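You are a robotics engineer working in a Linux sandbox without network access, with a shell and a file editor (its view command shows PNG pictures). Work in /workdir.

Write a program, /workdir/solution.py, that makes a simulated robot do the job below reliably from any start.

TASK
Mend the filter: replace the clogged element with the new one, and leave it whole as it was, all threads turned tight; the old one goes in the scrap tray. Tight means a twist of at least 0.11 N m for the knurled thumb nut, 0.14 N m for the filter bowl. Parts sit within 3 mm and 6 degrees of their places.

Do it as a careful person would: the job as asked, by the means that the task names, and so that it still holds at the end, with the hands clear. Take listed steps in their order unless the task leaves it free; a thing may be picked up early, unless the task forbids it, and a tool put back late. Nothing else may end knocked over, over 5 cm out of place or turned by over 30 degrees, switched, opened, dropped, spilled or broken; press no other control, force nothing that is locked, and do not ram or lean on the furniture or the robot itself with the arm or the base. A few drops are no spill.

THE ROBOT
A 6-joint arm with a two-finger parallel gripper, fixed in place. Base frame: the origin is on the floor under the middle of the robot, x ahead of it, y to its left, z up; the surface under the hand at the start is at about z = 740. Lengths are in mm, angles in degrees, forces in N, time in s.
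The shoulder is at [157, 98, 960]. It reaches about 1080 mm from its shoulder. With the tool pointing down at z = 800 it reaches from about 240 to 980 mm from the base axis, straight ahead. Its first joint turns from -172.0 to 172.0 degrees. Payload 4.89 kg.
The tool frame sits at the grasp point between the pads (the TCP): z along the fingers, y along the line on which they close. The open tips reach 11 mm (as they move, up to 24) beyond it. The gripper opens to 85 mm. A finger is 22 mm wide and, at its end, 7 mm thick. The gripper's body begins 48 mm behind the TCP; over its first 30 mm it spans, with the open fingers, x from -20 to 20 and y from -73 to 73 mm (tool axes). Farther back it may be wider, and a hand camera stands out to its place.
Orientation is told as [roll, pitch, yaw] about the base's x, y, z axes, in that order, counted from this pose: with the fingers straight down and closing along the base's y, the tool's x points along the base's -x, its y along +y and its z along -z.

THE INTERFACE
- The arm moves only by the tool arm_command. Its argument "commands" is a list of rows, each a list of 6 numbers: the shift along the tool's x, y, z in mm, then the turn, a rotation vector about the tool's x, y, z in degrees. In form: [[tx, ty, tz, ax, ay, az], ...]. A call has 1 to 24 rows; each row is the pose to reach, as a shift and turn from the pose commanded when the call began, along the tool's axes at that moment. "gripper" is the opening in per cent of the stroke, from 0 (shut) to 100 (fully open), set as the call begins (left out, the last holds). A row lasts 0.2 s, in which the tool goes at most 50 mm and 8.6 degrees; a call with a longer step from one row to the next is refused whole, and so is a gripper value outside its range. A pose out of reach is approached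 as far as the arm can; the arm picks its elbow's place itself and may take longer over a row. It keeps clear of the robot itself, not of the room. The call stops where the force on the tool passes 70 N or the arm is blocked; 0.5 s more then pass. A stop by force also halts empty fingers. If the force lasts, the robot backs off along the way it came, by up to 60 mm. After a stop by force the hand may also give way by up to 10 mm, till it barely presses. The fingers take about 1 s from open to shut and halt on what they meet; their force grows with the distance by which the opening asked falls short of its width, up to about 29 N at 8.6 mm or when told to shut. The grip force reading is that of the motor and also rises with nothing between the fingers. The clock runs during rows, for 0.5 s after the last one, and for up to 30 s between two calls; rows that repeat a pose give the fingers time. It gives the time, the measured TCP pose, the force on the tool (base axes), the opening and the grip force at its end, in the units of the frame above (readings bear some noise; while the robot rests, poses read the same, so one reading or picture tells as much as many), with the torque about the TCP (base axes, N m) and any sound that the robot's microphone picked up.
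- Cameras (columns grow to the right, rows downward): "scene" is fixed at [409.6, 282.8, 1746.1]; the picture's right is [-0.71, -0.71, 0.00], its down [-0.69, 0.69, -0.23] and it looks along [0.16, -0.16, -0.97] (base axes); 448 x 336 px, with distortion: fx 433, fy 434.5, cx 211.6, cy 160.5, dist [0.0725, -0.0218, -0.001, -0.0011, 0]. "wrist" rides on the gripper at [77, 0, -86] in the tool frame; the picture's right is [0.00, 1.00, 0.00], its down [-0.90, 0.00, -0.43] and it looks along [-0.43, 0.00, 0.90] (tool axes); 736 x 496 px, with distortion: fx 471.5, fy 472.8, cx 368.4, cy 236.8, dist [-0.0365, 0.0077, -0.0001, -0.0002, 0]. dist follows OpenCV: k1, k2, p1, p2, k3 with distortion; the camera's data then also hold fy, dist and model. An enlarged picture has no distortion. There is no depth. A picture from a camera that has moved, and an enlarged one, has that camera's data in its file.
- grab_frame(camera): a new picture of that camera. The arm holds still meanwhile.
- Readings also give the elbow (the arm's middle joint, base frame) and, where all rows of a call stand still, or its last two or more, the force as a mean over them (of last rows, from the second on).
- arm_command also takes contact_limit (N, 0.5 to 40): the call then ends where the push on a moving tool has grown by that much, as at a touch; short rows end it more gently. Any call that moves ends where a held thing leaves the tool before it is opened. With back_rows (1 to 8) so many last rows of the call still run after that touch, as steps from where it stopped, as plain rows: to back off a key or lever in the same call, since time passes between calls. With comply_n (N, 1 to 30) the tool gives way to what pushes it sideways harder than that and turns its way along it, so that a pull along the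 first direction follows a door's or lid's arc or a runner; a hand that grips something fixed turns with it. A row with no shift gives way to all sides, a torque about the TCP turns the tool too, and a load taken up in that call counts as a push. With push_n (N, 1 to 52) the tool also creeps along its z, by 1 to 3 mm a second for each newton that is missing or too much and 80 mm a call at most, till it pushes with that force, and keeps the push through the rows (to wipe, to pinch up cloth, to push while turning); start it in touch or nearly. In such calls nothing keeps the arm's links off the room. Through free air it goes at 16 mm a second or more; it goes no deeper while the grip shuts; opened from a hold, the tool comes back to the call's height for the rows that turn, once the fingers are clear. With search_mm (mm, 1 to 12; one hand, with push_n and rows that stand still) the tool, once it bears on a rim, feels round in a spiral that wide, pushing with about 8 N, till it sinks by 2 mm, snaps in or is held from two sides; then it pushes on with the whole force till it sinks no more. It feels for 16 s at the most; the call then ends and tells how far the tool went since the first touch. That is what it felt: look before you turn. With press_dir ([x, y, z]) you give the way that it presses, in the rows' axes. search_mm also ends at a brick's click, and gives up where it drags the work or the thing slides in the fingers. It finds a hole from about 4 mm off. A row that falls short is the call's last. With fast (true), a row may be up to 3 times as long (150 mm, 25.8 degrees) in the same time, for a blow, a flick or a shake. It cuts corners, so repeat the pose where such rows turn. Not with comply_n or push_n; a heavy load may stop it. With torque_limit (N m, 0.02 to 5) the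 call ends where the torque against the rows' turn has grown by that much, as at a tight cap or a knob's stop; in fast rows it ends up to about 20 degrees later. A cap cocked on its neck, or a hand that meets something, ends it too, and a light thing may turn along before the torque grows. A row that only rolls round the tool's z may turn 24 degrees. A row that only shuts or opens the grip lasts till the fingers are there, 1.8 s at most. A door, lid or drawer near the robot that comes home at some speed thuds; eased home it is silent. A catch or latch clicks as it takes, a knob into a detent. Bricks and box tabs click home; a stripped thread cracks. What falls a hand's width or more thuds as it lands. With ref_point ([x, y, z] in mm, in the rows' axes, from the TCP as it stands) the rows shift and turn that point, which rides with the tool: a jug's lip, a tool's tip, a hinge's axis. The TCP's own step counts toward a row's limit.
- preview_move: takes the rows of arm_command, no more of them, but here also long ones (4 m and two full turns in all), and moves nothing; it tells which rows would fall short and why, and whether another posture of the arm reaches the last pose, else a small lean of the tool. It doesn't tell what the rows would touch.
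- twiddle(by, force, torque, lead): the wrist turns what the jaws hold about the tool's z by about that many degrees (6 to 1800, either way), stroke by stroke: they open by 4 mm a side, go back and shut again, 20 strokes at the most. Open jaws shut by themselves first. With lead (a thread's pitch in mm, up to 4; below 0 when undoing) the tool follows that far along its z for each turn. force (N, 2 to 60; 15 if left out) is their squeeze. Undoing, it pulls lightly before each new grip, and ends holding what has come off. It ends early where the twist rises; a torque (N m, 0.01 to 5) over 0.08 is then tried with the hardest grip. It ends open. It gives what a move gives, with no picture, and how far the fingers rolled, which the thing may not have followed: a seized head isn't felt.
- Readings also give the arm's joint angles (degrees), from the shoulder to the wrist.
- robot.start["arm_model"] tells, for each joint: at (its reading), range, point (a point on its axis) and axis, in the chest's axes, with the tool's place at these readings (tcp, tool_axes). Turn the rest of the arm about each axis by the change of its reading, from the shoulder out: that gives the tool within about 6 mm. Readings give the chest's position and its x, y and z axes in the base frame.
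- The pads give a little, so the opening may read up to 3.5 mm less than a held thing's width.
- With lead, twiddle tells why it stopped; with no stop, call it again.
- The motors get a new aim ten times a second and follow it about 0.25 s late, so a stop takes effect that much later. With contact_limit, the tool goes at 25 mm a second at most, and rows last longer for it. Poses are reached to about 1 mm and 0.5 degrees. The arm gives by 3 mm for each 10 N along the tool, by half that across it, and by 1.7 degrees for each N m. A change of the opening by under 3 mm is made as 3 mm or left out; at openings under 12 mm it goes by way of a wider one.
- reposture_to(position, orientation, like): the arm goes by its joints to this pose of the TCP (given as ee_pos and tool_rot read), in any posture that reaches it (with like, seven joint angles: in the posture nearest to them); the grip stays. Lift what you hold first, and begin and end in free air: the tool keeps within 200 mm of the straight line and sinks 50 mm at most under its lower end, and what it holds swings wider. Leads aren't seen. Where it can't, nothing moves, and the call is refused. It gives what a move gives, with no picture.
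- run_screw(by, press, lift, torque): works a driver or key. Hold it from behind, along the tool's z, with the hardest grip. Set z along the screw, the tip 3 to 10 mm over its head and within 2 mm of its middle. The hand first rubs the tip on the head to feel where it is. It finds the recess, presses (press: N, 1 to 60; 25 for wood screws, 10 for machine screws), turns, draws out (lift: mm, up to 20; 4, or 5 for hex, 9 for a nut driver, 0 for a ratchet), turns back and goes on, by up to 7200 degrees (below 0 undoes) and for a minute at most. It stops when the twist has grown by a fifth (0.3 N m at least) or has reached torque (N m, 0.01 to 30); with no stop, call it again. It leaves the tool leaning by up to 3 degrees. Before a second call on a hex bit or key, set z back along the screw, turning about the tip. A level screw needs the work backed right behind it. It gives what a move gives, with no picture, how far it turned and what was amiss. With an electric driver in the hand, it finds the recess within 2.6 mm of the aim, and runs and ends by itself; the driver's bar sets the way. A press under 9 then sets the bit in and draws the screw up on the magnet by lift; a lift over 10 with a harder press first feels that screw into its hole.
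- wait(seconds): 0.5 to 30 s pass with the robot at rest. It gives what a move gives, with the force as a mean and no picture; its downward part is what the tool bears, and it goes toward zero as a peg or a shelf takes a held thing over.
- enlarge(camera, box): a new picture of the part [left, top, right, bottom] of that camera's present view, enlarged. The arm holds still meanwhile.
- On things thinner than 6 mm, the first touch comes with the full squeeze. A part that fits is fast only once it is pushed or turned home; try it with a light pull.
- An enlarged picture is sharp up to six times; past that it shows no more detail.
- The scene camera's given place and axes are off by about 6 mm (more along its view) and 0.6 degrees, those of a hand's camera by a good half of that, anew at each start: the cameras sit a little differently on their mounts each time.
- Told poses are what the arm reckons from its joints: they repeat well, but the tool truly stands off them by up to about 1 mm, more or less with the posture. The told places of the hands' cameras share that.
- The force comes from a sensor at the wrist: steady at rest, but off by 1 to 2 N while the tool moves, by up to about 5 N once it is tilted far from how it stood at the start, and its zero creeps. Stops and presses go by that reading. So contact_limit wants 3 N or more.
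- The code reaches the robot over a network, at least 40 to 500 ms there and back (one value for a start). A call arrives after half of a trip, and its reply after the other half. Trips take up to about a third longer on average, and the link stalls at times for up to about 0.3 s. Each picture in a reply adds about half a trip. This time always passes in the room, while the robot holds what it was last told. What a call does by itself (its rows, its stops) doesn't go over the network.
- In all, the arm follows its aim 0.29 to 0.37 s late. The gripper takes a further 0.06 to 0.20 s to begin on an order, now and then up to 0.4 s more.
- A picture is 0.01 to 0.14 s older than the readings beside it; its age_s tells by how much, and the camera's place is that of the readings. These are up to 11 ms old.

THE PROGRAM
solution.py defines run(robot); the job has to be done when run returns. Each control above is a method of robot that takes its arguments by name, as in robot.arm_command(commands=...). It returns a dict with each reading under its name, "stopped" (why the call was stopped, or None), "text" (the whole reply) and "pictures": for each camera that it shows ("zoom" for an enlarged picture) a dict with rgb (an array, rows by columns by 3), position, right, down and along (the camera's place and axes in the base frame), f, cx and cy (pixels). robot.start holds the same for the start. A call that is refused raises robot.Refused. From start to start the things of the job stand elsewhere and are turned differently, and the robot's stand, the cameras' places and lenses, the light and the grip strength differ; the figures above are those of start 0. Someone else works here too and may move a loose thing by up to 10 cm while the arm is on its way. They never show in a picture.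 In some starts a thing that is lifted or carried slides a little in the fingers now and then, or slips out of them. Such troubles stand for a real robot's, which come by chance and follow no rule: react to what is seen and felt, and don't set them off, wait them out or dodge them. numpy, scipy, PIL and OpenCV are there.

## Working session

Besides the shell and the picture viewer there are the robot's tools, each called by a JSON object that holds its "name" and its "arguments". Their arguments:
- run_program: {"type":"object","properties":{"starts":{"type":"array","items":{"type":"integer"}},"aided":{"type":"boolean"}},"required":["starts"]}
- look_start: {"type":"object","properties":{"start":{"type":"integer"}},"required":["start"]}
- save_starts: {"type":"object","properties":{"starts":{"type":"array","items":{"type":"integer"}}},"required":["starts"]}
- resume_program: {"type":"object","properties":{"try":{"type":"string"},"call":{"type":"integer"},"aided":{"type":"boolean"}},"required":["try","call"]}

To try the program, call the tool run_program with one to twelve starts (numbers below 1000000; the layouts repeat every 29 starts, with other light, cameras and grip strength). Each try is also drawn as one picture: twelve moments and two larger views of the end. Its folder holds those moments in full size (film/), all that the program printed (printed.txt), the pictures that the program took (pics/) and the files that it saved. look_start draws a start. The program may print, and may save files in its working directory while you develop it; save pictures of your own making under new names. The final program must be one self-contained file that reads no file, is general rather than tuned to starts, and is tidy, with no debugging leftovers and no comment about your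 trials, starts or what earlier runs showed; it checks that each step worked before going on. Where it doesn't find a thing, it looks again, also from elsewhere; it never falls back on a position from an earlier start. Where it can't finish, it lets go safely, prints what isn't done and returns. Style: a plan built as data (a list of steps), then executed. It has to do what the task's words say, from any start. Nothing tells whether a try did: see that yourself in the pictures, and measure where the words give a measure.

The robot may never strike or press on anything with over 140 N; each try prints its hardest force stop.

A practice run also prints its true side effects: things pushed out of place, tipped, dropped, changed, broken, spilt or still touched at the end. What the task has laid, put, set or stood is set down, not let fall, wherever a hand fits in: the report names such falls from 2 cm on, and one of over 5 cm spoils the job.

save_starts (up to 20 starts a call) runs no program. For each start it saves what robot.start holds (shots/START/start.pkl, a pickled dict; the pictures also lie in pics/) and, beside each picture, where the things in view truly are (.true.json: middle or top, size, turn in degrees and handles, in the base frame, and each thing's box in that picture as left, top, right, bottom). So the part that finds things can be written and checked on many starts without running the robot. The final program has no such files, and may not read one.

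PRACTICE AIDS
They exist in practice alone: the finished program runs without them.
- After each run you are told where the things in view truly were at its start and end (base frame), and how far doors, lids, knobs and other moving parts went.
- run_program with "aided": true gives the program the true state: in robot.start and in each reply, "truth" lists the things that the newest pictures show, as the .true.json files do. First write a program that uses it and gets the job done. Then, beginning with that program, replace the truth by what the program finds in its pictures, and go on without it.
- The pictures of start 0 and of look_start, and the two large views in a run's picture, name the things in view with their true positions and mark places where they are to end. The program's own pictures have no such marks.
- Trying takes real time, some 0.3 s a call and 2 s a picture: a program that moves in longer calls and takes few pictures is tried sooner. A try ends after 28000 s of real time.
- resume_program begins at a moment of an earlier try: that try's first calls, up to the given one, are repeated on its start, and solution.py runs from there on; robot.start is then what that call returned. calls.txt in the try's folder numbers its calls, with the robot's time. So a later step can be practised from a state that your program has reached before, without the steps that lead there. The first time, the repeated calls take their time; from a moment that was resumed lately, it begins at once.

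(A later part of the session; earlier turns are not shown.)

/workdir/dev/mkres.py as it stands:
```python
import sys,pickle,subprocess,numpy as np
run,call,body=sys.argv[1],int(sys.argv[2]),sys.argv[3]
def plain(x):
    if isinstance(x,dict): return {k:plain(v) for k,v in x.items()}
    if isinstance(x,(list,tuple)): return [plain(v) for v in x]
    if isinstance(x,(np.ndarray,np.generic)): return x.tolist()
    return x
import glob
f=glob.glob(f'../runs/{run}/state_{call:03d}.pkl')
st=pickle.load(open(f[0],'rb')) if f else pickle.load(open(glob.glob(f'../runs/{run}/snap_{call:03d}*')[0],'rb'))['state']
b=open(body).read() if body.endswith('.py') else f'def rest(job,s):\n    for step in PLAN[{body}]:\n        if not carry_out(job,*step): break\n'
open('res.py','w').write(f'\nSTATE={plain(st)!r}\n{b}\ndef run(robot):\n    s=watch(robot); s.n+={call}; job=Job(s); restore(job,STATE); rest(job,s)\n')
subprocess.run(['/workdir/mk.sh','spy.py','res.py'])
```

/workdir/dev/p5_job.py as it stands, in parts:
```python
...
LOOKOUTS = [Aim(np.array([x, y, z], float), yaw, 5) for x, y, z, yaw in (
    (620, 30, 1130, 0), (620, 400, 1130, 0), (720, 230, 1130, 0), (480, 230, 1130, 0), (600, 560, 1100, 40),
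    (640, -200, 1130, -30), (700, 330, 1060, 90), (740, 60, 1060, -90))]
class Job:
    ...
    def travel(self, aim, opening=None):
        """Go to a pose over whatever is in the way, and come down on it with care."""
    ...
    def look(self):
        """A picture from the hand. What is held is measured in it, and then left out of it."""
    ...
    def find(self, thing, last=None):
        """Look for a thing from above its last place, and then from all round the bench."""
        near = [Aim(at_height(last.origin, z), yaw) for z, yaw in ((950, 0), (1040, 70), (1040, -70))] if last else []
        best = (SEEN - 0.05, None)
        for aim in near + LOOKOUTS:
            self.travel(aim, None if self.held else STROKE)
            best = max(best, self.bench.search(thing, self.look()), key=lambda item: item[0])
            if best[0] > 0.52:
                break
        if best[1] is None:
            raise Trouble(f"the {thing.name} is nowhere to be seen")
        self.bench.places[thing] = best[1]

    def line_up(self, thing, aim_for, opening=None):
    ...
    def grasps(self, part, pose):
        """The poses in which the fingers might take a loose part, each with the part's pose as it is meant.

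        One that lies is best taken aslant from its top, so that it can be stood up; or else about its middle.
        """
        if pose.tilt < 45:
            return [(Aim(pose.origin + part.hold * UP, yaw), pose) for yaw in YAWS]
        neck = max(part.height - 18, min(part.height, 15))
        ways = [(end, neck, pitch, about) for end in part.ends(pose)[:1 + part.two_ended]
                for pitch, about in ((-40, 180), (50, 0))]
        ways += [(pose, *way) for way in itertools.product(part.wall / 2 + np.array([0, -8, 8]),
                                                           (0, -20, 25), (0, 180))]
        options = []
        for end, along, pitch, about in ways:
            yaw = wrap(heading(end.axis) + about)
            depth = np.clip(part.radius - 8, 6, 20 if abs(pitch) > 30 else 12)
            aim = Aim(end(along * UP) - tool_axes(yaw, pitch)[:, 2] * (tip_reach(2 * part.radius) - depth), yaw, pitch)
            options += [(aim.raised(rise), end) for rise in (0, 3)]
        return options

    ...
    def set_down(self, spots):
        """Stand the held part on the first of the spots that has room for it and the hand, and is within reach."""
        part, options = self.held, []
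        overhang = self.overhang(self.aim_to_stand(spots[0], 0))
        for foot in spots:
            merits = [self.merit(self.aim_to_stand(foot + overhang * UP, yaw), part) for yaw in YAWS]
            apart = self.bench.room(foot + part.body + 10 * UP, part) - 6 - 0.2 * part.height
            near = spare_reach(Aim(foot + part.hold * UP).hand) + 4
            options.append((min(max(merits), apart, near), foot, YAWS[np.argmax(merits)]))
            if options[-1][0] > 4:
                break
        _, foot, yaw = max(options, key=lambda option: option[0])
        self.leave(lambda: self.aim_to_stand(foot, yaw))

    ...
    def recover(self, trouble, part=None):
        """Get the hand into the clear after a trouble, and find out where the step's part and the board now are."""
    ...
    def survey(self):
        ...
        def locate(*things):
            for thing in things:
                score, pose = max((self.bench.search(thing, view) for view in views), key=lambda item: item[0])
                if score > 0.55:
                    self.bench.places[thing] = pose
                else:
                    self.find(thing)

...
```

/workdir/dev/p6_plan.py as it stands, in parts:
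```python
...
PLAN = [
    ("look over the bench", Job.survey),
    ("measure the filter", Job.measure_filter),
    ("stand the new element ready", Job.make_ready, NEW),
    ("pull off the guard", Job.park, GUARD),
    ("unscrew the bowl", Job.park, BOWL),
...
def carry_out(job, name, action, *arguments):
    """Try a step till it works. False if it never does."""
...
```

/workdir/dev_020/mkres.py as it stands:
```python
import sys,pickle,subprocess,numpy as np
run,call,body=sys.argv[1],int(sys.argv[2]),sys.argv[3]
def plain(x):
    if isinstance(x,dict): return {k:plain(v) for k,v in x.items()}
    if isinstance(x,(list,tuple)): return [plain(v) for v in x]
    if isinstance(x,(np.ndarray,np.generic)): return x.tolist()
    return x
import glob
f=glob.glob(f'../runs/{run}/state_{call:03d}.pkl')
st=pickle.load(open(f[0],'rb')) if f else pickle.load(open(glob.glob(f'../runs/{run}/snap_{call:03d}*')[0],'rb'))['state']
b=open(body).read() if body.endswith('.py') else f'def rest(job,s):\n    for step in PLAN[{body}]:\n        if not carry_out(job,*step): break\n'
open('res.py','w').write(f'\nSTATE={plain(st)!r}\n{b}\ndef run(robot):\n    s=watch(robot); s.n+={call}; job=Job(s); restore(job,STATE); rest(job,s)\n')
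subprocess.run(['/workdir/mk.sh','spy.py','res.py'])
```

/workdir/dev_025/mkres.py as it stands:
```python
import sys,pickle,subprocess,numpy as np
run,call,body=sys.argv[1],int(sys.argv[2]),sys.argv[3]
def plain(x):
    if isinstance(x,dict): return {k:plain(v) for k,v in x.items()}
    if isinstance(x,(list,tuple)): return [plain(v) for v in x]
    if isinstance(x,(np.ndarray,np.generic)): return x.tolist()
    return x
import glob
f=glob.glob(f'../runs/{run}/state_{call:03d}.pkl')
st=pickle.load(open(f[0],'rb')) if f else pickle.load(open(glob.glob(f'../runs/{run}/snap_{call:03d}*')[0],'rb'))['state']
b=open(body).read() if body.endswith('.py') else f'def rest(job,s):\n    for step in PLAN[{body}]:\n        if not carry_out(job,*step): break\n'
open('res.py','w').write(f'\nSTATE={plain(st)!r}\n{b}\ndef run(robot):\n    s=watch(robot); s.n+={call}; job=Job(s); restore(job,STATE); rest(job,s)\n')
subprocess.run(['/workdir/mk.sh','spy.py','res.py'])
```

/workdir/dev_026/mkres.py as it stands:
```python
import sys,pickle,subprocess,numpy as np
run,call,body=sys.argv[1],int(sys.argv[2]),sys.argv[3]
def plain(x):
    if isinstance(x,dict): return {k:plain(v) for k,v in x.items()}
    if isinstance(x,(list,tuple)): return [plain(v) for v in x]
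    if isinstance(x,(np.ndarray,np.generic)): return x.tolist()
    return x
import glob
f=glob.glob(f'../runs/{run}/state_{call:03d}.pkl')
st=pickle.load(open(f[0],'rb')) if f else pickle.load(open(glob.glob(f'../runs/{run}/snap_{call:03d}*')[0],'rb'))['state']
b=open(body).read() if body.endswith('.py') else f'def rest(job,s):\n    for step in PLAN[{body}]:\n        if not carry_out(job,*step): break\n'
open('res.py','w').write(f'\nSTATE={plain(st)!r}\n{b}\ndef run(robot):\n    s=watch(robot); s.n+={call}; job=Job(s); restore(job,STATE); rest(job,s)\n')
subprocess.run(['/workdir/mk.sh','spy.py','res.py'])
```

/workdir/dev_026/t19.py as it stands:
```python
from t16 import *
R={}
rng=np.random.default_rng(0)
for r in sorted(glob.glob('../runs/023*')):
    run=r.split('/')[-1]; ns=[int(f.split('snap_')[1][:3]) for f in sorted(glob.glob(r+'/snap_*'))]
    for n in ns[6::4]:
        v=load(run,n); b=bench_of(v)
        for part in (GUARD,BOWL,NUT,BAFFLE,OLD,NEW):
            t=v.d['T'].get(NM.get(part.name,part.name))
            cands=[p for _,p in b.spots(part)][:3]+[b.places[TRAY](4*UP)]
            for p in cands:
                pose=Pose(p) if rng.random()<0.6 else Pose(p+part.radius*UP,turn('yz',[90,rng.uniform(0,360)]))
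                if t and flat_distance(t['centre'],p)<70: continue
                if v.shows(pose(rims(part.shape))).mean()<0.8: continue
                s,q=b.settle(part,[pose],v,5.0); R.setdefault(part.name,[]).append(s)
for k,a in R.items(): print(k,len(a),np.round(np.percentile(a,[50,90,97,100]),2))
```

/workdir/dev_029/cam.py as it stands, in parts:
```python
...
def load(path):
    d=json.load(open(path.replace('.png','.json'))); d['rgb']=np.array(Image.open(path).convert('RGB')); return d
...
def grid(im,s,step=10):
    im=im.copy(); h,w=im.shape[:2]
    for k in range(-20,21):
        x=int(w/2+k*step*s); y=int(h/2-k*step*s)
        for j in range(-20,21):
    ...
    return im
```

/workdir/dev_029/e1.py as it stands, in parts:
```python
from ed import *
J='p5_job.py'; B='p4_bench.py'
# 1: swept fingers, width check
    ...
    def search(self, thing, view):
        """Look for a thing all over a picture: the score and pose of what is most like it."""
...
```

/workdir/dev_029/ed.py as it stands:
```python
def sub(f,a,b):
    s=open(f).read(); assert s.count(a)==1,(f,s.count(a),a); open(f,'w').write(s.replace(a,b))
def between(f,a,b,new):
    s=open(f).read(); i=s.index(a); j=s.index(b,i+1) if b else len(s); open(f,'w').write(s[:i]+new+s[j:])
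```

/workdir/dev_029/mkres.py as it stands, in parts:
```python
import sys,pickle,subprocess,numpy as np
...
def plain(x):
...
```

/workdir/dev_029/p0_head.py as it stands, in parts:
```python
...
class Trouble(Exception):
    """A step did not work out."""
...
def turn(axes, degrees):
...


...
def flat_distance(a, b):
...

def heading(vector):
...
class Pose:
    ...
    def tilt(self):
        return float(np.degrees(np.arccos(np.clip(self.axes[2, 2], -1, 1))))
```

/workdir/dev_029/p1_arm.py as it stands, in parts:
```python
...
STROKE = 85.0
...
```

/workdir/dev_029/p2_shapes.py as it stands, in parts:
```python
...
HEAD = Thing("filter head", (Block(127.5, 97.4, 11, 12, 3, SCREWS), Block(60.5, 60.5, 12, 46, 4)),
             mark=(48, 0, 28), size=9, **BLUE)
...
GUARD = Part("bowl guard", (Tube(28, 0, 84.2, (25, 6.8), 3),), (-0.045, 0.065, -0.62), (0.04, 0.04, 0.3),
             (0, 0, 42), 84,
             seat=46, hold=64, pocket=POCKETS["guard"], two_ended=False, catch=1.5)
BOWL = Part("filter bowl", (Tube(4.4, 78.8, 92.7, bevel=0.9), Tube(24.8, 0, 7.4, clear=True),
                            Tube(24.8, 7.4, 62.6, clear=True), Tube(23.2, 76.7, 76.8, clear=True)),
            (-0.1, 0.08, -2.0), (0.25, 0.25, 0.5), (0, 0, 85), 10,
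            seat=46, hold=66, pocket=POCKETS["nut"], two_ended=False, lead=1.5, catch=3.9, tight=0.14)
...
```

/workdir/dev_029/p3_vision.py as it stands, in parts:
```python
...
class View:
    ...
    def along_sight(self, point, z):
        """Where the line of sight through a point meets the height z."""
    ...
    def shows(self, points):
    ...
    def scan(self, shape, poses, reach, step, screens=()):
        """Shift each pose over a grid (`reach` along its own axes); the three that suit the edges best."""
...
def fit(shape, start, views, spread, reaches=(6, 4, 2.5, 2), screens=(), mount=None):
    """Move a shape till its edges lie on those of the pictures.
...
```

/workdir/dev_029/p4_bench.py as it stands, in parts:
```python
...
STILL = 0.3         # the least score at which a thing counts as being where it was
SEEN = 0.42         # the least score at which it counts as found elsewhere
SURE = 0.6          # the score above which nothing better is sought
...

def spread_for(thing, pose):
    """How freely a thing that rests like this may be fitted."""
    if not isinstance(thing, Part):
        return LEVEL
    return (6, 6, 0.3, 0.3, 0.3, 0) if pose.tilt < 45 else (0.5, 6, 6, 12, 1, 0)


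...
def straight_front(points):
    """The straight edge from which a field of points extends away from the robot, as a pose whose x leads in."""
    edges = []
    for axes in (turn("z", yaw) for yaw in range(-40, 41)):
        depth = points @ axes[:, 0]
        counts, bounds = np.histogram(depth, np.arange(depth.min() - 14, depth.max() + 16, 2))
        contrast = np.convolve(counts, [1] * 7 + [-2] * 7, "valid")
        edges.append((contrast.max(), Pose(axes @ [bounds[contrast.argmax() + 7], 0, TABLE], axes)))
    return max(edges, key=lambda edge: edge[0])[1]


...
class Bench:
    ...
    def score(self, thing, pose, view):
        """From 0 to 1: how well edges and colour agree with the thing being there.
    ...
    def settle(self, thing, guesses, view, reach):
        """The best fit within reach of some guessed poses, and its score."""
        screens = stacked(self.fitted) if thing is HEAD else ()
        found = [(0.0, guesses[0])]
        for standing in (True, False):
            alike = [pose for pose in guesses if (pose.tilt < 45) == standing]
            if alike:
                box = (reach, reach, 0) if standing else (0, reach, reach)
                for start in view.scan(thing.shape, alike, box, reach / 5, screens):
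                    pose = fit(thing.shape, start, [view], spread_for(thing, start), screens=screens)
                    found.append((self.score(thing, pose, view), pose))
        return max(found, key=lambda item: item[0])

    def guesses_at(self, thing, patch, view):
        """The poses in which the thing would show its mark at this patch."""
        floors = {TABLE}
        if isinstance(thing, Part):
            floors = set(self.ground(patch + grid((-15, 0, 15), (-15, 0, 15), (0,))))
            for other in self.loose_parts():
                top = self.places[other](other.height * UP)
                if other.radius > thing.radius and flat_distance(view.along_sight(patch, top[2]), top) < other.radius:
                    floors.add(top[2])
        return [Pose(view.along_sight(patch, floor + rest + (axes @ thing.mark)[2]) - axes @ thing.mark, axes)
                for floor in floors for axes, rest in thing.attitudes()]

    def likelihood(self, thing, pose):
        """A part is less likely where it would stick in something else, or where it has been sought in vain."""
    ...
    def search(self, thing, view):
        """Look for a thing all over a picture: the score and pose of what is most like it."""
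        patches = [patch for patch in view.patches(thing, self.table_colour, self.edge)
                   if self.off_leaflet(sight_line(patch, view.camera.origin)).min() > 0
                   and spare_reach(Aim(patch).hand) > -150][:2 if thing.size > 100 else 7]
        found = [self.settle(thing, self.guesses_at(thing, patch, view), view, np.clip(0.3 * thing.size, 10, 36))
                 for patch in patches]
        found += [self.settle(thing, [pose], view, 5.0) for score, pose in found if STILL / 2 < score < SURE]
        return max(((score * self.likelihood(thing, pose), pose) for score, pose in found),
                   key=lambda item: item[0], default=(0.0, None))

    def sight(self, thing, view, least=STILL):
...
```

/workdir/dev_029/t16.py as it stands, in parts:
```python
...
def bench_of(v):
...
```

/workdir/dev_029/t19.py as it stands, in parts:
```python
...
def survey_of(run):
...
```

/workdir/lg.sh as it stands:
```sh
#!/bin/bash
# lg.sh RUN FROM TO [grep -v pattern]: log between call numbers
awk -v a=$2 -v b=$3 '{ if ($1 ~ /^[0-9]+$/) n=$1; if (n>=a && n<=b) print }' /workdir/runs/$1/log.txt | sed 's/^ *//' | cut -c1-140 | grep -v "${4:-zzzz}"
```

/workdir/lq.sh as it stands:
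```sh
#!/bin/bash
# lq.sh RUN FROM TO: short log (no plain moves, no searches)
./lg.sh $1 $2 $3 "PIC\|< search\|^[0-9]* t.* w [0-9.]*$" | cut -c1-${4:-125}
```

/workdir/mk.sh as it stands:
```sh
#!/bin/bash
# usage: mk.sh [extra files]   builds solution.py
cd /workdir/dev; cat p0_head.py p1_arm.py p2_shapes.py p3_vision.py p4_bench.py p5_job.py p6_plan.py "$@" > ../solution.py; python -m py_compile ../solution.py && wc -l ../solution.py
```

```bash
cd /workdir; sed -n 536,600p runs/030_start149/log.txt | sed 's/^ *//' | grep -v "PIC\|< search\|TRUE \(new\|baffle\|knur\)" | cut -c1-112
```

```text
TRUE filter bowl 819 426 826 yaw 0 tilt 0
HOLD filter bowl [ 1.7  0.6 18.5] tilt 0
> offer filter bowl .
> carry <754.5 211.7 941.8 y168 p0.1>
282 t602 771.2 266.8 956.3 r -0.1 0.0 124.1 F 0.3 0.8 -0.6 T -0.03 w 48.8
TRUE filter bowl 772 266 937 yaw 124 tilt 0
283 t604 754.6 211.2 955.8 r 0.1 0.2 168.4 F 0.3 0.2 0.0 T -0.01 w 48.8
TRUE filter bowl 756 211 937 yaw 168 tilt 0
284 t606 754.6 211.7 942.0 r 0.1 0.2 168.3 F 0.4 0.6 0.2 T -0.01 w 48.8
TRUE filter bowl 756 211 923 yaw 168 tilt 0
< measure_grasp filter bowl 0.29 -0.06 65.32 lean 0.10 match 0.66
< sight filter head True [754.8 211.0 740.0 tilt 0 yaw 106] 0.79
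< sight clogged element False [777.1 12.3 743.8 tilt 1 yaw 107] 0.26
286 t608 754.2 211.4 928.4 r 0.0 0.1 166.1 F 0.2 0.7 0.3 T 0.0 w 48.8
TRUE filter bowl 756 211 910 yaw 166 tilt 0
287 t613 754.5 211.3 870.2 r 0.0 0.2 166.2 F 0.4 0.6 -0.2 T -0.01 w 48.8
TRUE filter bowl 756 211 851 yaw 166 tilt 0
288 t614 754.9 211.4 861.6 r 0.0 0.1 166.2 F 0.6 0.6 0.1 T -0.02 w 48.8
TRUE filter bowl 756 211 843 yaw 166 tilt 0
289 t616 753.9 211.5 858.9 r 0.0 0.0 166.2 F -0.6 1.1 -0.3 T -0.01 w 48.8 stopped in row 6: touch
TRUE filter bowl 755 211 840 yaw 166 tilt 0
< measure_grasp filter bowl 0.31 -0.09 65.28 lean 0.09 match 0.58
291 t618 754.0 211.4 858.7 r 0.0 0.1 166.2 F -0.3 1.2 0.2 T -0.03 w 48.8 stopped in row 4: touch
< measure_grasp filter bowl 0.30 -0.07 65.35 lean 0.09 match 0.59
293 t637 750.5 212.1 855.7 r -0.1 0.9 166.0 F 0.1 1.4 2.9 T -0.01 w 48.8 the tool went since the first touch: [-
TRUE filter head 752 212 796 yaw -72 tilt 0
TRUE filter bowl 752 212 837 yaw 166 tilt 0
294 t638 750.4 211.9 855.7 r -0.3 0.7 166.4 F 3.0 1.4 -0.2 T 0.0 w 48.8 stopped in row 4: touch
< offer None
> screw_on filter bowl
295 t644 752.0 211.0 855.2 r 0.3 -0.3 -17.7 F 8.5 1.7 1.8 T 0.02 w 48.8
TRUE filter head 751 212 796 yaw -72 tilt 1
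TRUE filter bowl 751 212 836 yaw -18 tilt 1
296 t648 750.8 211.2 853.8 r -0.1 0.4 -153.4 F 6.5 1.9 2.5 T 0.01 w 48.8
TRUE filter head 752 212 796 yaw -72 tilt 0
TRUE filter bowl 752 212 835 yaw -154 tilt 0
297 t650 750.6 211.1 853.9 r 0.0 0.5 -153.5 F 6.6 1.6 -1.6 T 0.01 w 48.8
298 t651 750.5 211.0 853.8 r -0.1 0.3 -153.5 F 3.4 0.7 0.4 T -0.02 w 48.8 stopped in row 5: touch
TRUE filter head 751 212 796 yaw -72 tilt 0
TRUE filter bowl 751 212 835 yaw -154 tilt 0
299 t652 750.5 211.0 853.8 r 0.0 0.3 -153.5 F 4.7 0.9 0.1 T -0.02 w 48.8
300 t656 749.2 211.0 853.6 r 0.0 0.1 166.2 F 0.2 0.4 0.6 T -0.01 w 58.8
301 t657 751.1 212.4 854.4 r 0.0 0.1 166.0 F 0.4 0.5 0.5 T 0.01 w 58.8
302 t663 751.1 211.6 853.0 r 0.1 0.0 -153.6 F 0.8 -2.1 0.6 T 0.04 w 48.8
TRUE filter bowl 751 212 833 yaw -113 tilt 0
303 t667 751.3 212.2 853.2 r 0.2 0.1 166.6 F 0.1 0.7 0.4 T -0.01 w 58.8
```

```bash
cd /workdir/dev; cat > t25.py <<'EOF'
from t16 import *
from t19 import survey_of
def askew(self, part, pose, view):
    middle = pose(part.middle)
    guesses = []
    for swing, tilt, rise in grid((-24,-12, 0,12, 24, 156,168, 180,192, 204), (35, 52, 70), (10, 40, 90)):
        axes = turn("yz", [tilt, heading(pose.axis) + swing])
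        guesses.append(Pose(view.along_sight(middle, middle[2] + rise) - axes @ part.middle, axes))
    fits = [fit(part.shape, start, [view], (10, 10, 10, 12, 12, 0), (10, 8, 6, 4, 3, 2, 2)) for start in view.scan(part.shape, guesses, (16, 16, 16), 4)]
    return max(((self.score(part, q, view), q) for q in fits), key=lambda item: item[0], default=(0.0, pose))
if __name__=='__main__':
  for run,lo,hi,part,c in (('028_start130',317,385,GUARD,(586,275,789)),('029_start140',99,180,BOWL,(815,290,870)),('029_start140',583,680,BOWL,(811,339,786))):
    s0=survey_of(run)[0]
    for f in sorted(glob.glob(f'../runs/{run}/snap_*')):
        n=int(f.split('snap_')[1][:3])
        if not lo<=n<=hi: continue
        v=load(run,n); b=bench_of(v); b.edge=s0.edge; b.places.pop(part,None); c=np.array(c,float)
        if not v.shows(c+grid((-30,30),(-30,30),(0,))).all() or np.linalg.norm(v.camera.origin-c)>360: continue
        t=time.time(); s,p=b.search(part,v); t1=time.time()
        if p is None: print(n,'none'); continue
        s2,q=askew(b,part,p,v) if p.tilt>45 else (0,p)
        print(n,f'd {np.linalg.norm(v.camera.origin-c):.0f} | {s:.2f} tilt {p.tilt:.0f} err {np.linalg.norm(p(part.middle)-c):.0f} | {s2:.2f} tilt {q.tilt:.0f} hd {heading(q.axis):.0f} err {np.linalg.norm(q(part.middle)-c):.0f} lik {b.likelihood(part,q):.1f} | {t1-t:.1f} {time.time()-t1:.1f}s')
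    print()
EOF
python t25.py
```

```text
319 d 250 | 0.50 tilt 91 err 11 | 0.83 tilt 47 hd -103 err 1 lik 1.0 | 0.2 0.6s
321 d 333 | 0.51 tilt 91 err 11 | 0.82 tilt 47 hd -103 err 2 lik 1.0 | 0.1 0.6s
323 d 340 | 0.49 tilt 90 err 26 | 0.42 tilt 73 hd -24 err 36 lik 1.0 | 0.2 0.7s
327 d 224 | 0.48 tilt 90 err 10 | 0.82 tilt 47 hd -103 err 1 lik 1.0 | 0.1 0.7s
329 d 220 | 0.46 tilt 90 err 30 | 0.43 tilt 38 hd -38 err 36 lik 0.6 | 0.1 0.7s
331 d 225 | 0.45 tilt 90 err 23 | 0.80 tilt 47 hd -103 err 0 lik 1.0 | 0.1 0.6s
333 d 221 | 0.46 tilt 90 err 31 | 0.38 tilt 32 hd -18 err 37 lik 1.0 | 0.1 0.6s
335 d 224 | 0.40 tilt 90 err 25 | 0.82 tilt 47 hd -103 err 1 lik 1.0 | 0.1 0.6s
337 d 271 | 0.47 tilt 91 err 11 | 0.84 tilt 47 hd -103 err 0 lik 1.0 | 0.1 0.6s
339 d 347 | 0.44 tilt 90 err 21 | 0.76 tilt 47 hd -103 err 1 lik 1.0 | 0.1 0.6s
341 d 345 | 0.51 tilt 90 err 23 | 0.79 tilt 47 hd -103 err 1 lik 1.0 | 0.1 0.6s
373 d 219 | 0.45 tilt 90 err 16 | 0.77 tilt 47 hd -103 err 1 lik 1.0 | 0.1 0.7s
375 d 223 | 0.44 tilt 90 err 32 | 0.54 tilt 72 hd 4 err 31 lik 1.0 | 0.1 0.6s
378 d 173 | 0.43 tilt 90 err 29 | 0.50 tilt 72 hd 168 err 27 lik 1.0 | 0.1 0.7s
383 d 162 | 0.41 tilt 90 err 40 | 0.50 tilt 66 hd 167 err 52 lik 0.6 | 0.1 0.5s

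100 d 173 | 0.33 tilt 89 err 168 | 0.18 tilt 53 hd -33 err 49 lik 1.0 | 0.9 0.7s
102 d 194 | 0.32 tilt 89 err 168 | 0.25 tilt 55 hd -32 err 129 lik 1.0 | 1.0 0.6s
104 d 282 | 0.44 tilt 88 err 106 | 0.60 tilt 56 hd -107 err 64 lik 1.0 | 0.8 0.7s
106 d 271 | 0.46 tilt 0 err 73 | 0.00 tilt 0 hd 74 err 73 lik 1.0 | 0.5 0.0s
120 d 314 | 0.38 tilt 0 err 176 | 0.00 tilt 0 hd -72 err 176 lik 1.0 | 0.9 0.0s
129 d 159 | 0.41 tilt 91 err 110 | 0.35 tilt 35 hd 166 err 36 lik 1.0 | 0.8 1.2s
131 d 189 | 0.32 tilt 89 err 153 | 0.20 tilt 54 hd -19 err 98 lik 1.0 | 1.0 0.9s
133 d 272 | 0.42 tilt 89 err 202 | 0.44 tilt 70 hd -90 err 125 lik 1.0 | 1.0 0.6s
135 d 278 | 0.26 tilt 91 err 95 | 0.42 tilt 71 hd -13 err 35 lik 1.0 | 0.4 0.8s
149 d 313 | 0.37 tilt 0 err 177 | 0.00 tilt 0 hd -103 err 177 lik 1.0 | 0.8 0.0s
174 d 312 | 0.38 tilt 0 err 177 | 0.00 tilt 0 hd -85 err 177 lik 1.0 | 1.2 0.0s
179 d 177 | 0.25 tilt 89 err 96 | 0.41 tilt 68 hd 180 err 94 lik 0.6 | 0.8 0.7s

584 d 272 | 0.42 tilt 89 err 10 | 0.57 tilt 56 hd -93 err 1 lik 1.0 | 1.1 0.7s
586 d 349 | 0.39 tilt 91 err 8 | 0.61 tilt 56 hd -93 err 2 lik 1.0 | 0.9 0.6s
604 d 319 | 0.38 tilt 0 err 199 | 0.00 tilt 0 hd -136 err 199 lik 1.0 | 1.0 0.0s
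606 d 251 | 0.45 tilt 90 err 47 | 0.65 tilt 80 hd 14 err 51 lik 1.0 | 0.9 0.7s
613 d 300 | 0.36 tilt 90 err 239 | 0.81 tilt 65 hd -91 err 224 lik 1.0 | 0.9 0.6s
617 d 358 | 0.49 tilt 91 err 12 | 0.64 tilt 51 hd -95 err 25 lik 1.0 | 0.8 0.7s
636 d 318 | 0.37 tilt 1 err 200 | 0.00 tilt 1 hd 179 err 200 lik 1.0 | 1.4 0.0s
638 d 248 | 0.40 tilt 91 err 16 | 0.60 tilt 56 hd -93 err 1 lik 1.0 | 0.9 0.6s
641 d 184 | 0.31 tilt 91 err 47 | 0.39 tilt 69 hd -74 err 41 lik 1.0 | 0.9 0.7s
647 d 287 | 0.43 tilt 90 err 11 | 0.45 tilt 49 hd -99 err 6 lik 1.0 | 1.0 0.6s
649 d 355 | 0.43 tilt 90 err 24 | 0.64 tilt 56 hd -93 err 2 lik 1.0 | 0.8 0.6s
661 d 319 | 0.38 tilt 0 err 200 | 0.00 tilt 0 hd -171 err 200 lik 1.0 | 0.9 0.0s
663 d 248 | 0.42 tilt 91 err 53 | 0.44 tilt 72 hd 13 err 46 lik 1.0 | 0.8 0.7s
666 d 179 | 0.35 tilt 89 err 189 | 0.46 tilt 72 hd 74 err 198 lik 1.0 | 1.0 0.7s
672 d 284 | 0.45 tilt 90 err 11 | 0.60 tilt 55 hd -93 err 5 lik 1.0 | 0.9 0.6s
674 d 354 | 0.41 tilt 91 err 9 | 0.64 tilt 56 hd -93 err 2 lik 1.0 | 0.9 0.7s
```

```bash
cd /workdir/dev; grep -n "tilt [<>] 45" p*.py | wc -l; python - <<'EOF'
from ed import *
import re
sub('p0_head.py','''        return float(np.degrees(np.arccos(np.clip(self.axes[2, 2], -1, 1))))
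''','''        return float(np.degrees(np.arccos(np.clip(self.axes[2, 2], -1, 1))))

    @property
    def stands(self):
        return self.tilt < 25
''')
for f in ('p4_bench.py','p5_job.py'):
    s=open(f).read()
    s=s.replace('(pose.tilt < 45) == standing','pose.stands == standing')
    s=s.replace('.tilt < 45','.stands')
    s=re.sub(r'((?:self\.bench\.places\[part\])|pose)\.tilt > 45',r'not \1.stands',s)
    open(f,'w').write(s)
f='p4_bench.py'
sub(f,'''    def guesses_at(self''','''    def askew(self, part, pose, view):
        """The best fit of a tall part that is about at a pose but leans on something, and its score."""
        middle = pose(part.middle)
        guesses = [Pose(view.along_sight(middle, middle[2] + rise) - axes @ part.middle, axes)
                   for axes in turn("yz", grid((38, 54, 70), range(0, 360, 15))) for rise in (5, 25)]
        fits = [fit(part.shape, start, [view], (10, 10, 10, 12, 12, 0), (10, 8, 6, 4, 3, 2, 2))
                for start in view.scan(part.shape, guesses, (20, 20, 20), 5)]
        return best((0.9 * self.score(part, pose, view), pose) for pose in fits)

    def guesses_at(self''')
sub(f,'''        return max(((score * self.likelihood(thing, pose), pose) for score, pose in found),
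                   key=lambda item: item[0], default=(0.0, None))
''','''        if thing in (GUARD, BOWL) and best(found)[0] < SURE:
            score, pose = best((score, pose) for score, pose in found
                               if flat_distance(pose(thing.middle), self.places[HEAD].origin) < 120)
            if score > STILL:
                found.append(self.askew(thing, pose, view))
        return best((score * self.likelihood(thing, pose), pose) for score, pose in found if score > 0)
''')
sub(f,'''        found = [(0.0, guesses[0])]
''','''        found = [(0.0, guesses[0])]
''')
sub(f,'''        return max(found, key=lambda item: item[0])
''','''        return best(found)
''')
sub(f,'''    return max(edges, key=lambda edge: edge[0])[1]''','''    return best(edges)[1]''')
sub(f,'''def spread_for(''','''def best(options):
    """Of pairs of a score and a pose, the one with the highest score."""
    return max(options, key=lambda option: option[0], default=(0.0, None))


def spread_for(''')
f='p5_job.py'
sub(f,'''        best = (SEEN - 0.05, None)
        for aim in near + LOOKOUTS:
            self.travel(aim, None if self.held else STROKE)
            best = max(best, self.bench.search(thing, self.look()), key=lambda item: item[0])
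            if best[0] > 0.52:
                break
        if best[1] is None:
            raise Trouble(f"the {thing.name} is nowhere to be seen")
        self.bench.places[thing] = best[1]
''','''        score, pose = SEEN - 0.05, None
        for aim in near + LOOKOUTS:
            self.travel(aim, None if self.held else STROKE)
            score, pose = best([(score, pose), self.bench.search(thing, self.look())])
            if score > 0.52:
                break
        if pose is None:
            raise Trouble(f"the {thing.name} is nowhere to be seen")
        self.bench.places[thing] = pose
''')
sub(f,'max((self.bench.search(thing, view) for view in views), key=lambda item: item[0])','best(self.bench.search(thing, view) for view in views)')
sub(f,'_, foot, yaw = max(options, key=lambda option: option[0])','_, foot, yaw = best(options)')
sub('p4_bench.py','"""Of pairs of a score and a pose, the one with the highest score."""','"""Of options that begin with their score, the one with the highest."""')
EOF
grep -n "stands" p4_bench.py p5_job.py | cut -c1-150
cat > t26.py <<'EOF'
from t16 import *
from t19 import survey_of
for run,lo,hi,part,c in (('028_start130',317,385,GUARD,(586,275,789)),('029_start140',583,760,BOWL,(811,339,786))):
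    s0=survey_of(run)[0]
    for f in sorted(glob.glob(f'../runs/{run}/snap_*')):
        n=int(f.split('snap_')[1][:3])
        if not lo<=n<=hi: continue
        v=load(run,n); b=bench_of(v); b.edge=s0.edge; b.places.pop(part,None); c=np.array(c,float)
        if not v.shows(c+grid((-30,30),(-30,30),(0,))).all() or np.linalg.norm(v.camera.origin-c)>360: continue
        t=time.time(); s,p=b.search(part,v); t1=time.time()
        if p is None: print(n,'none'); continue
        print(n,f'd {np.linalg.norm(v.camera.origin-c):.0f} | {s:.2f} tilt {p.tilt:.0f} err {np.linalg.norm(p(part.middle)-c):.0f} {t1-t:.1f}s')
EOF
(timeout 500 python t20.py guard,bowl > /tmp/a.txt &); python t26.py; wait; sleep 200; cat /tmp/a.txt
```

```text
10
p4_bench.py:20:    return (6, 6, 0.3, 0.3, 0.3, 0) if pose.stands else (0.5, 6, 6, 12, 1, 0)
p4_bench.py:25:    if pose.stands:
p4_bench.py:79:        """Learn the table's colour round the board and the tray, its front edge, and where the white leaflet stands."""
p4_bench.py:115:        if thing is BOWL and not pose.stands:
p4_bench.py:130:            alike = [pose for pose in guesses if pose.stands == standing]
p5_job.py:55:        """Take the held part over a pose, rising as late and sinking as early as what stands about allows.
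p5_job.py:143:        if part is GUARD and not pose.stands:
p5_job.py:219:        if pose.stands:
p5_job.py:252:        lying = not pose.stands
p5_job.py:282:            tall = self.bench.places[part].stands and part.height > 2 * part.radius
p5_job.py:309:        """Take a loose part, whether it stands or lies."""
p5_job.py:576:        """Stand the new part in its pocket if it lies, or stands where the others are to go."""
p5_job.py:581:            if place.stands and all(flat_distance(spot, other.pocket) > other.radius + 43 for other in others):
p5_job.py:590:        if not self.bench.places[part].stands:
319 d 250 | 0.75 tilt 47 err 1 1.1s
321 d 333 | 0.74 tilt 47 err 2 1.1s
323 d 340 | 0.69 tilt 47 err 2 0.9s
327 d 224 | 0.49 tilt 41 err 5 1.0s
329 d 220 | 0.54 tilt 41 err 9 1.2s
331 d 225 | 0.52 tilt 43 err 1 2.1s
333 d 221 | 0.58 tilt 42 err 8 2.1s
335 d 224 | 0.52 tilt 42 err 5 2.7s
337 d 271 | 0.54 tilt 42 err 5 2.2s
339 d 347 | 0.69 tilt 47 err 1 1.7s
341 d 345 | 0.72 tilt 47 err 2 0.9s
373 d 219 | 0.70 tilt 47 err 1 1.1s
375 d 223 | 0.45 tilt 75 err 6 1.1s
378 d 173 | 0.49 tilt 72 err 33 0.9s
383 d 162 | 0.49 tilt 52 err 2 0.9s
584 d 272 | 0.51 tilt 56 err 1 2.2s
586 d 349 | 0.55 tilt 56 err 2 2.5s
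604 d 319 | 0.38 tilt 0 err 199 2.9s
606 d 251 | 0.45 tilt 90 err 47 2.1s
613 d 300 | 0.65 tilt 73 err 52 2.2s
617 d 358 | 0.61 tilt 56 err 2 2.1s
636 d 318 | 0.37 tilt 1 err 200 2.6s
638 d 248 | 0.40 tilt 91 err 16 2.6s
641 d 184 | 0.34 tilt 58 err 62 4.3s
647 d 287 | 0.56 tilt 56 err 2 2.3s
649 d 355 | 0.57 tilt 56 err 3 1.9s
661 d 319 | 0.38 tilt 0 err 200 1.9s
663 d 248 | 0.42 tilt 91 err 53 1.8s
666 d 179 | 0.40 tilt 39 err 60 2.4s
672 d 284 | 0.56 tilt 56 err 2 1.9s
674 d 354 | 0.57 tilt 56 err 3 1.8s
682 d 320 | 0.37 tilt 0 err 200 2.0s
686 d 239 | 0.64 tilt 87 err 53 0.9s
688 d 273 | 0.53 tilt 90 err 51 1.9s
692 d 350 | 0.57 tilt 56 err 1 2.0s
736 d 249 | 0.46 tilt 90 err 41 2.2s
744 d 286 | 0.57 tilt 60 err 10 3.2s
746 d 353 | 0.53 tilt 56 err 20 2.0s
24_start0 96 filter bowl [662. 259. 765.] 90 found 0.31 err 230 | true match 0.66 score 0.78 lik 1.0 patch 8/19 d 74
24_start27 84 filter bowl [897. 318. 764.] 90 found 0.36 err 6 | true match 0.41 score 0.42 lik 1.0 patch 1/29 d 1
24_start28 362 filter bowl [778. 281. 771.] 104 found 0.28 err 272 | true match 0.61 score 0.76 lik 1.0 patch 7/10 d 32
24_start28 364 filter bowl [778. 281. 771.] 104 found 0.38 err 94 | true match 0.61 score 0.76 lik 1.0 patch 8/9 d 31
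24_start28 367 filter bowl [778. 281. 771.] 104 found 0.54 err 74 | true match 0.64 score 0.74 lik 1.0 patch 15/21 d 29
24_start28 377 filter bowl [778. 281. 771.] 104 found 0.46 err 101 | true match 0.49 score 0.54 lik 1.0 patch 2/9 d 1
24_start28 380 filter bowl [778. 281. 771.] 104 found 0.31 err 92 | true match 0.60 score 0.66 lik 1.0 patch 4/5 d 49
24_start28 382 filter bowl [778. 281. 771.] 104 found 0.50 err 265 | true match 0.50 score 0.71 lik 1.0 patch 1/13 d 3
24_start6 299 filter bowl [700. 384. 778.] 90 found 0.29 err 45 | true match 0.57 score 0.66 lik 1.0 patch 12/16 d 72
24_start6 308 filter bowl [700. 384. 778.] 90 found 0.47 err 12 | true match 0.45 score 0.50 lik 1.0 patch 0/20 d 7
25_start0 387 bowl guard [791. 292. 768.] 90 found 0.59 err 144 | true match 0.55 score 0.55 lik 1.0 patch 1/6 d 7
25_start1 507 bowl guard [712. 283. 788.] 16 found 0.35 err 13 | true match 0.50 score 0.50 lik 1.0 patch 0/3 d 7
25_start26 429 filter bowl [665. 423. 765.] 90 found 0.65 err 116 | true match 0.45 score 0.46 lik 1.0 patch 0/20 d 5
25_start26 438 filter bowl [665. 423. 765.] 90 found 0.39 err 4 | true match 0.45 score 0.52 lik 1.0 patch 2/21 d 0
25_start26 549 bowl guard [789. 627. 794.] 0 found 0.48 err 16 | true match 0.72 score 0.72 lik 1.0 patch 0/5 d 30
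25_start26 567 bowl guard [789. 627. 794.] 0 found 0.49 err 16 | true match 0.73 score 0.73 lik 1.0 patch 0/5 d 31
25_start5 61 filter bowl [694. 369. 765.] 90 found 0.39 err 4 | true match 0.55 score 0.58 lik 1.0 patch 0/14 d 6
25_start5 66 filter bowl [694. 369. 765.] 90 found 0.46 err 137 | true match 0.50 score 0.60 lik 1.0 patch 0/18 d 3
27_start120 500 filter bowl [701. 343. 765.] 90 found 0.65 err 43 | true match 0.46 score 0.53 lik 1.0 patch 0/21 d 4
('bowl guard', False) 15 / 18 mean 0.75
('filter bowl', False) 9 / 9 mean 0.69
('filter bowl', True) 56 / 71 mean 0.6
('bowl guard', True) 62 / 63 mean 0.71
134.06885504722595
```

```bash
cd /workdir/dev; cat > x1.py <<'EOF'
def rest(job,s):
    job.recover(Trouble('x'), BOWL)
    for step in PLAN[11:]:
        if not carry_out(job,*step): break
EOF
python mkres.py 029_start140 584 x1.py; head -3 ../runs/029_start140/calls.txt; grep -n "^58[345]" ../runs/029_start140/calls.txt | cut -c1-100
```

```text
1690 ../solution.py
1 3.2 s arm_command
2 3.5 s grab_frame
3 6.9 s arm_command
583:583 1280.9 s arm_command
584:584 1281.2 s grab_frame
585:585 1285.5 s arm_command
```

{"name": "resume_program", "arguments": {"try": "029_start140", "call": 584, "aided": true}}

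```text
start 140: the program ran to its end; ended at 1632 s after 140 calls; force stops 0; side effects: none; picture: runs/031_start140/film.png
truly, at the start (base frame, mm): filter head middle [812.0, 264.0, 796.0], turned -106.0 degrees; new element middle [646.0, 403.0, 754.0], turned 87.0 degrees; baffle disc middle [812.0, 264.0, 839.0], turned -106.0 degrees; filter bowl middle [812.0, 264.0, 833.0], turned -106.0 degrees; bowl guard middle [812.0, 264.0, 828.0], turned -106.0 degrees; clogged element middle [812.0, 264.0, 815.0], turned -106.0 degrees; scrap tray top [713.0, 100.0, 744.0], turned -91.0 degrees; filter service board middle [778.0, 489.0, 747.0], turned -95.0 degrees
truly, at the end (base frame, mm): filter head middle [813.0, 263.0, 796.0], turned 104.0 degrees; filter bowl middle [813.0, 263.0, 833.0], turned 173.0 degrees; bowl guard middle [813.0, 263.0, 828.0], turned -9.0 degrees; clogged element middle [712.0, 100.0, 763.0], turned 104.0 degrees; scrap tray top [713.0, 100.0, 744.0], turned -91.0 degrees; scrap tray middle [713.0, 100.0, 752.0], turned -91.0 degrees
screw the bowl tight: the filter bowl is not where it seemed to be
screw the bowl tight: the filter bowl has swung round in the fingers
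```

```bash
cd /workdir; ./lq.sh 031_start140 584 690 118 | grep -v "sight [^f]" | head -90
```

```text
> shows_fitted filter bowl 14
TRUE clogged element 712 100 763 yaw 104 tilt 0
< sight filter head True [813.1 262.3 740.0 tilt 0 yaw 104] 0.80
< shows_fitted False
> find filter bowl [813.1 262.3 740.0 tilt 0 yaw 104]
< sight filter bowl True [770.6 338.0 772.1 tilt 60 yaw -76] 0.82
===== screw the bowl tight at call 591 cpu 5 mount [ 0.71 -3.96 -8.49  0.25 -0.03  0.08]
> pick_up filter bowl
< sight filter bowl True [813.9 376.7 759.2 tilt 56 yaw -93] 0.59
< sight filter bowl True [749.6 278.9 776.7 tilt 87 yaw 14] 0.64
< sight filter bowl True [751.8 281.0 776.9 tilt 86 yaw 14] 0.42
< best_grasp <773.4 285.9 793.3 y14 p0.0> -8.64
> drag filter bowl
! drag Trouble('the filter bowl is not where it seemed to be')
! pick_up Trouble('the filter bowl is not where it seemed to be')
> recover the filter bowl is not where it seemed to be filter bowl
> find filter bowl [750.9 280.3 779.9 tilt 87 yaw 14]
< sight filter bowl False [813.9 376.5 758.6 tilt 56 yaw -93] 0.48
> pick_up filter bowl
< sight filter bowl True [813.8 376.6 758.9 tilt 56 yaw -93] 0.56
< best_grasp <812.1 350.8 785.8 y-93 p0.0> 9.07
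< best_grasp <812.1 350.8 785.8 y-93 p0.0> 9.07
< sight filter bowl True [813.5 376.3 760.0 tilt 56 yaw -93] 0.52
TRUE filter bowl 811 339 812 yaw -150 tilt 56
HOLD filter bowl [-11.4  -0.    0.1] tilt 56
> set_down .
> carry <807.5 414.4 818.3 y50 p-55.6>
TRUE filter bowl 814 414 901 yaw -3 tilt 8
TRUE filter bowl 812 420 912 yaw 11 tilt 3
TRUE filter bowl 812 421 827 yaw 11 tilt 3
< measure_grasp filter bowl 25.97 -0.16 29.55 lean -63.58 match 0.61
! set_down Trouble('the filter bowl has swung round in the fingers')
> recover the filter bowl has swung round in the fingers filter bowl
TRUE filter bowl 812 421 847 yaw 11 tilt 3
> lay_down
> carry <820.0 -58.2 803.7 y135 p26.4>
TRUE filter bowl 813 191 887 yaw 43 tilt 48
SLID filter bowl [-12.4  -0.1   2.7] tilt 48
TRUE filter bowl 814 -52 878 yaw 44 tilt 91
TRUE filter bowl 814 -52 795 yaw 43 tilt 91
< measure_grasp filter bowl 25.26 -0.20 29.20 lean -63.58 match 0.52
TRUE filter bowl 814 -52 787 yaw 43 tilt 91
TRUE filter bowl 814 -52 778 yaw 43 tilt 91
631 t1412 820.4 -59.0 773.6 r 0.0 26.5 135.0 F 0.9 0.0 1.0 T -0.04 w 48.8 stopped in row 13: touch
TRUE filter bowl 814 -52 765 yaw 43 tilt 91
TRUE filter bowl 814 -53 764 yaw 45 tilt 90
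< sight filter bowl True [847.7 -85.5 758.8 tilt 90 yaw 135] 0.72
> pick_up filter bowl
< sight filter bowl True [847.6 -86.2 758.9 tilt 90 yaw 135] 0.71
< best_grasp <791.6 -31.5 765.9 y135 p50.0> 8.65
< best_grasp <791.6 -31.5 765.9 y135 p50.0> 8.65
< sight filter bowl True [846.7 -86.0 763.7 tilt 90 yaw 135] 0.76
TRUE filter bowl 814 -53 790 yaw 45 tilt 90
HOLD filter bowl [18.6 -0.7 25.6] tilt 90
> set_down .
> carry <810.0 418.1 855.9 y40 p-40.0>
TRUE filter bowl 800 206 891 yaw 35 tilt 39
TRUE filter bowl 812 420 855 yaw 1 tilt 0
TRUE filter bowl 812 420 824 yaw 1 tilt 0
< measure_grasp filter bowl 48.16 -0.47 61.78 lean -39.99 match 0.70
TRUE filter bowl 811 420 816 yaw 1 tilt 0
TRUE filter bowl 811 421 808 yaw 1 tilt 0
651 t1464 809.6 418.8 832.2 r -0.2 -40.0 39.9 F 0.3 -2.0 1.0 T 0.12 w 48.8 stopped in row 11: touch
TRUE filter bowl 811 421 801 yaw 1 tilt 0
< sight filter bowl True [811.7 419.9 753.7 tilt 0 yaw 40] 0.75
> pick_up filter bowl
< sight filter bowl True [811.8 419.9 753.5 tilt 0 yaw 40] 0.76
< best_grasp <811.9 419.9 818.9 y0 p0.0> 10.00
< sight filter bowl True [811.8 419.9 753.0 tilt 0 yaw 40] 0.74
TRUE filter bowl 811 420 801 yaw 1 tilt 0
TRUE filter bowl 811 420 825 yaw 1 tilt 0
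HOLD filter bowl [ 0.7  0.4 18.9] tilt 0
> offer filter bowl .
> carry <812.9 262.3 942.0 y170 p0.1>
TRUE filter bowl 812 296 937 yaw 134 tilt 0
TRUE filter bowl 813 263 937 yaw 171 tilt 0
TRUE filter bowl 812 263 923 yaw 171 tilt 0
< measure_grasp filter bowl 0.16 -0.49 65.52 lean 0.08 match 0.75
< sight filter head True [812.7 262.1 740.0 tilt 0 yaw 104] 0.93
TRUE filter bowl 812 262 910 yaw 170 tilt 1
TRUE filter bowl 813 262 851 yaw 170 tilt 0
TRUE filter bowl 813 262 843 yaw 170 tilt 0
671 t1507 812.7 261.8 858.9 r -0.2 0.1 169.3 F -0.4 0.5 -0.4 T 0.0 w 48.8 stopped in row 6: touch
TRUE filter bowl 813 262 840 yaw 170 tilt 0
< measure_grasp filter bowl 0.17 -0.58 65.54 lean 0.09 match 0.68
673 t1510 812.8 261.7 858.8 r -0.2 0.1 169.4 F -0.2 1.4 0.5 T 0.0 w 48.8 stopped in row 4: touch
< measure_grasp filter bowl 0.18 -0.59 65.54 lean 0.09 match 0.67
675 t1515 812.5 262.4 855.4 r -0.1 -0.1 167.6 F 0.4 0.4 3.4 T 0.0 w 48.8 the tool went since the first touch: [-0.1, 1
TRUE new element 813 262 815 yaw 33 tilt 180
TRUE filter bowl 813 263 837 yaw 168 tilt 0
```

```bash
cd /workdir; ./mk.sh spy.py; cp -r dev dev_032
```

```text
1681 ../solution.py
```

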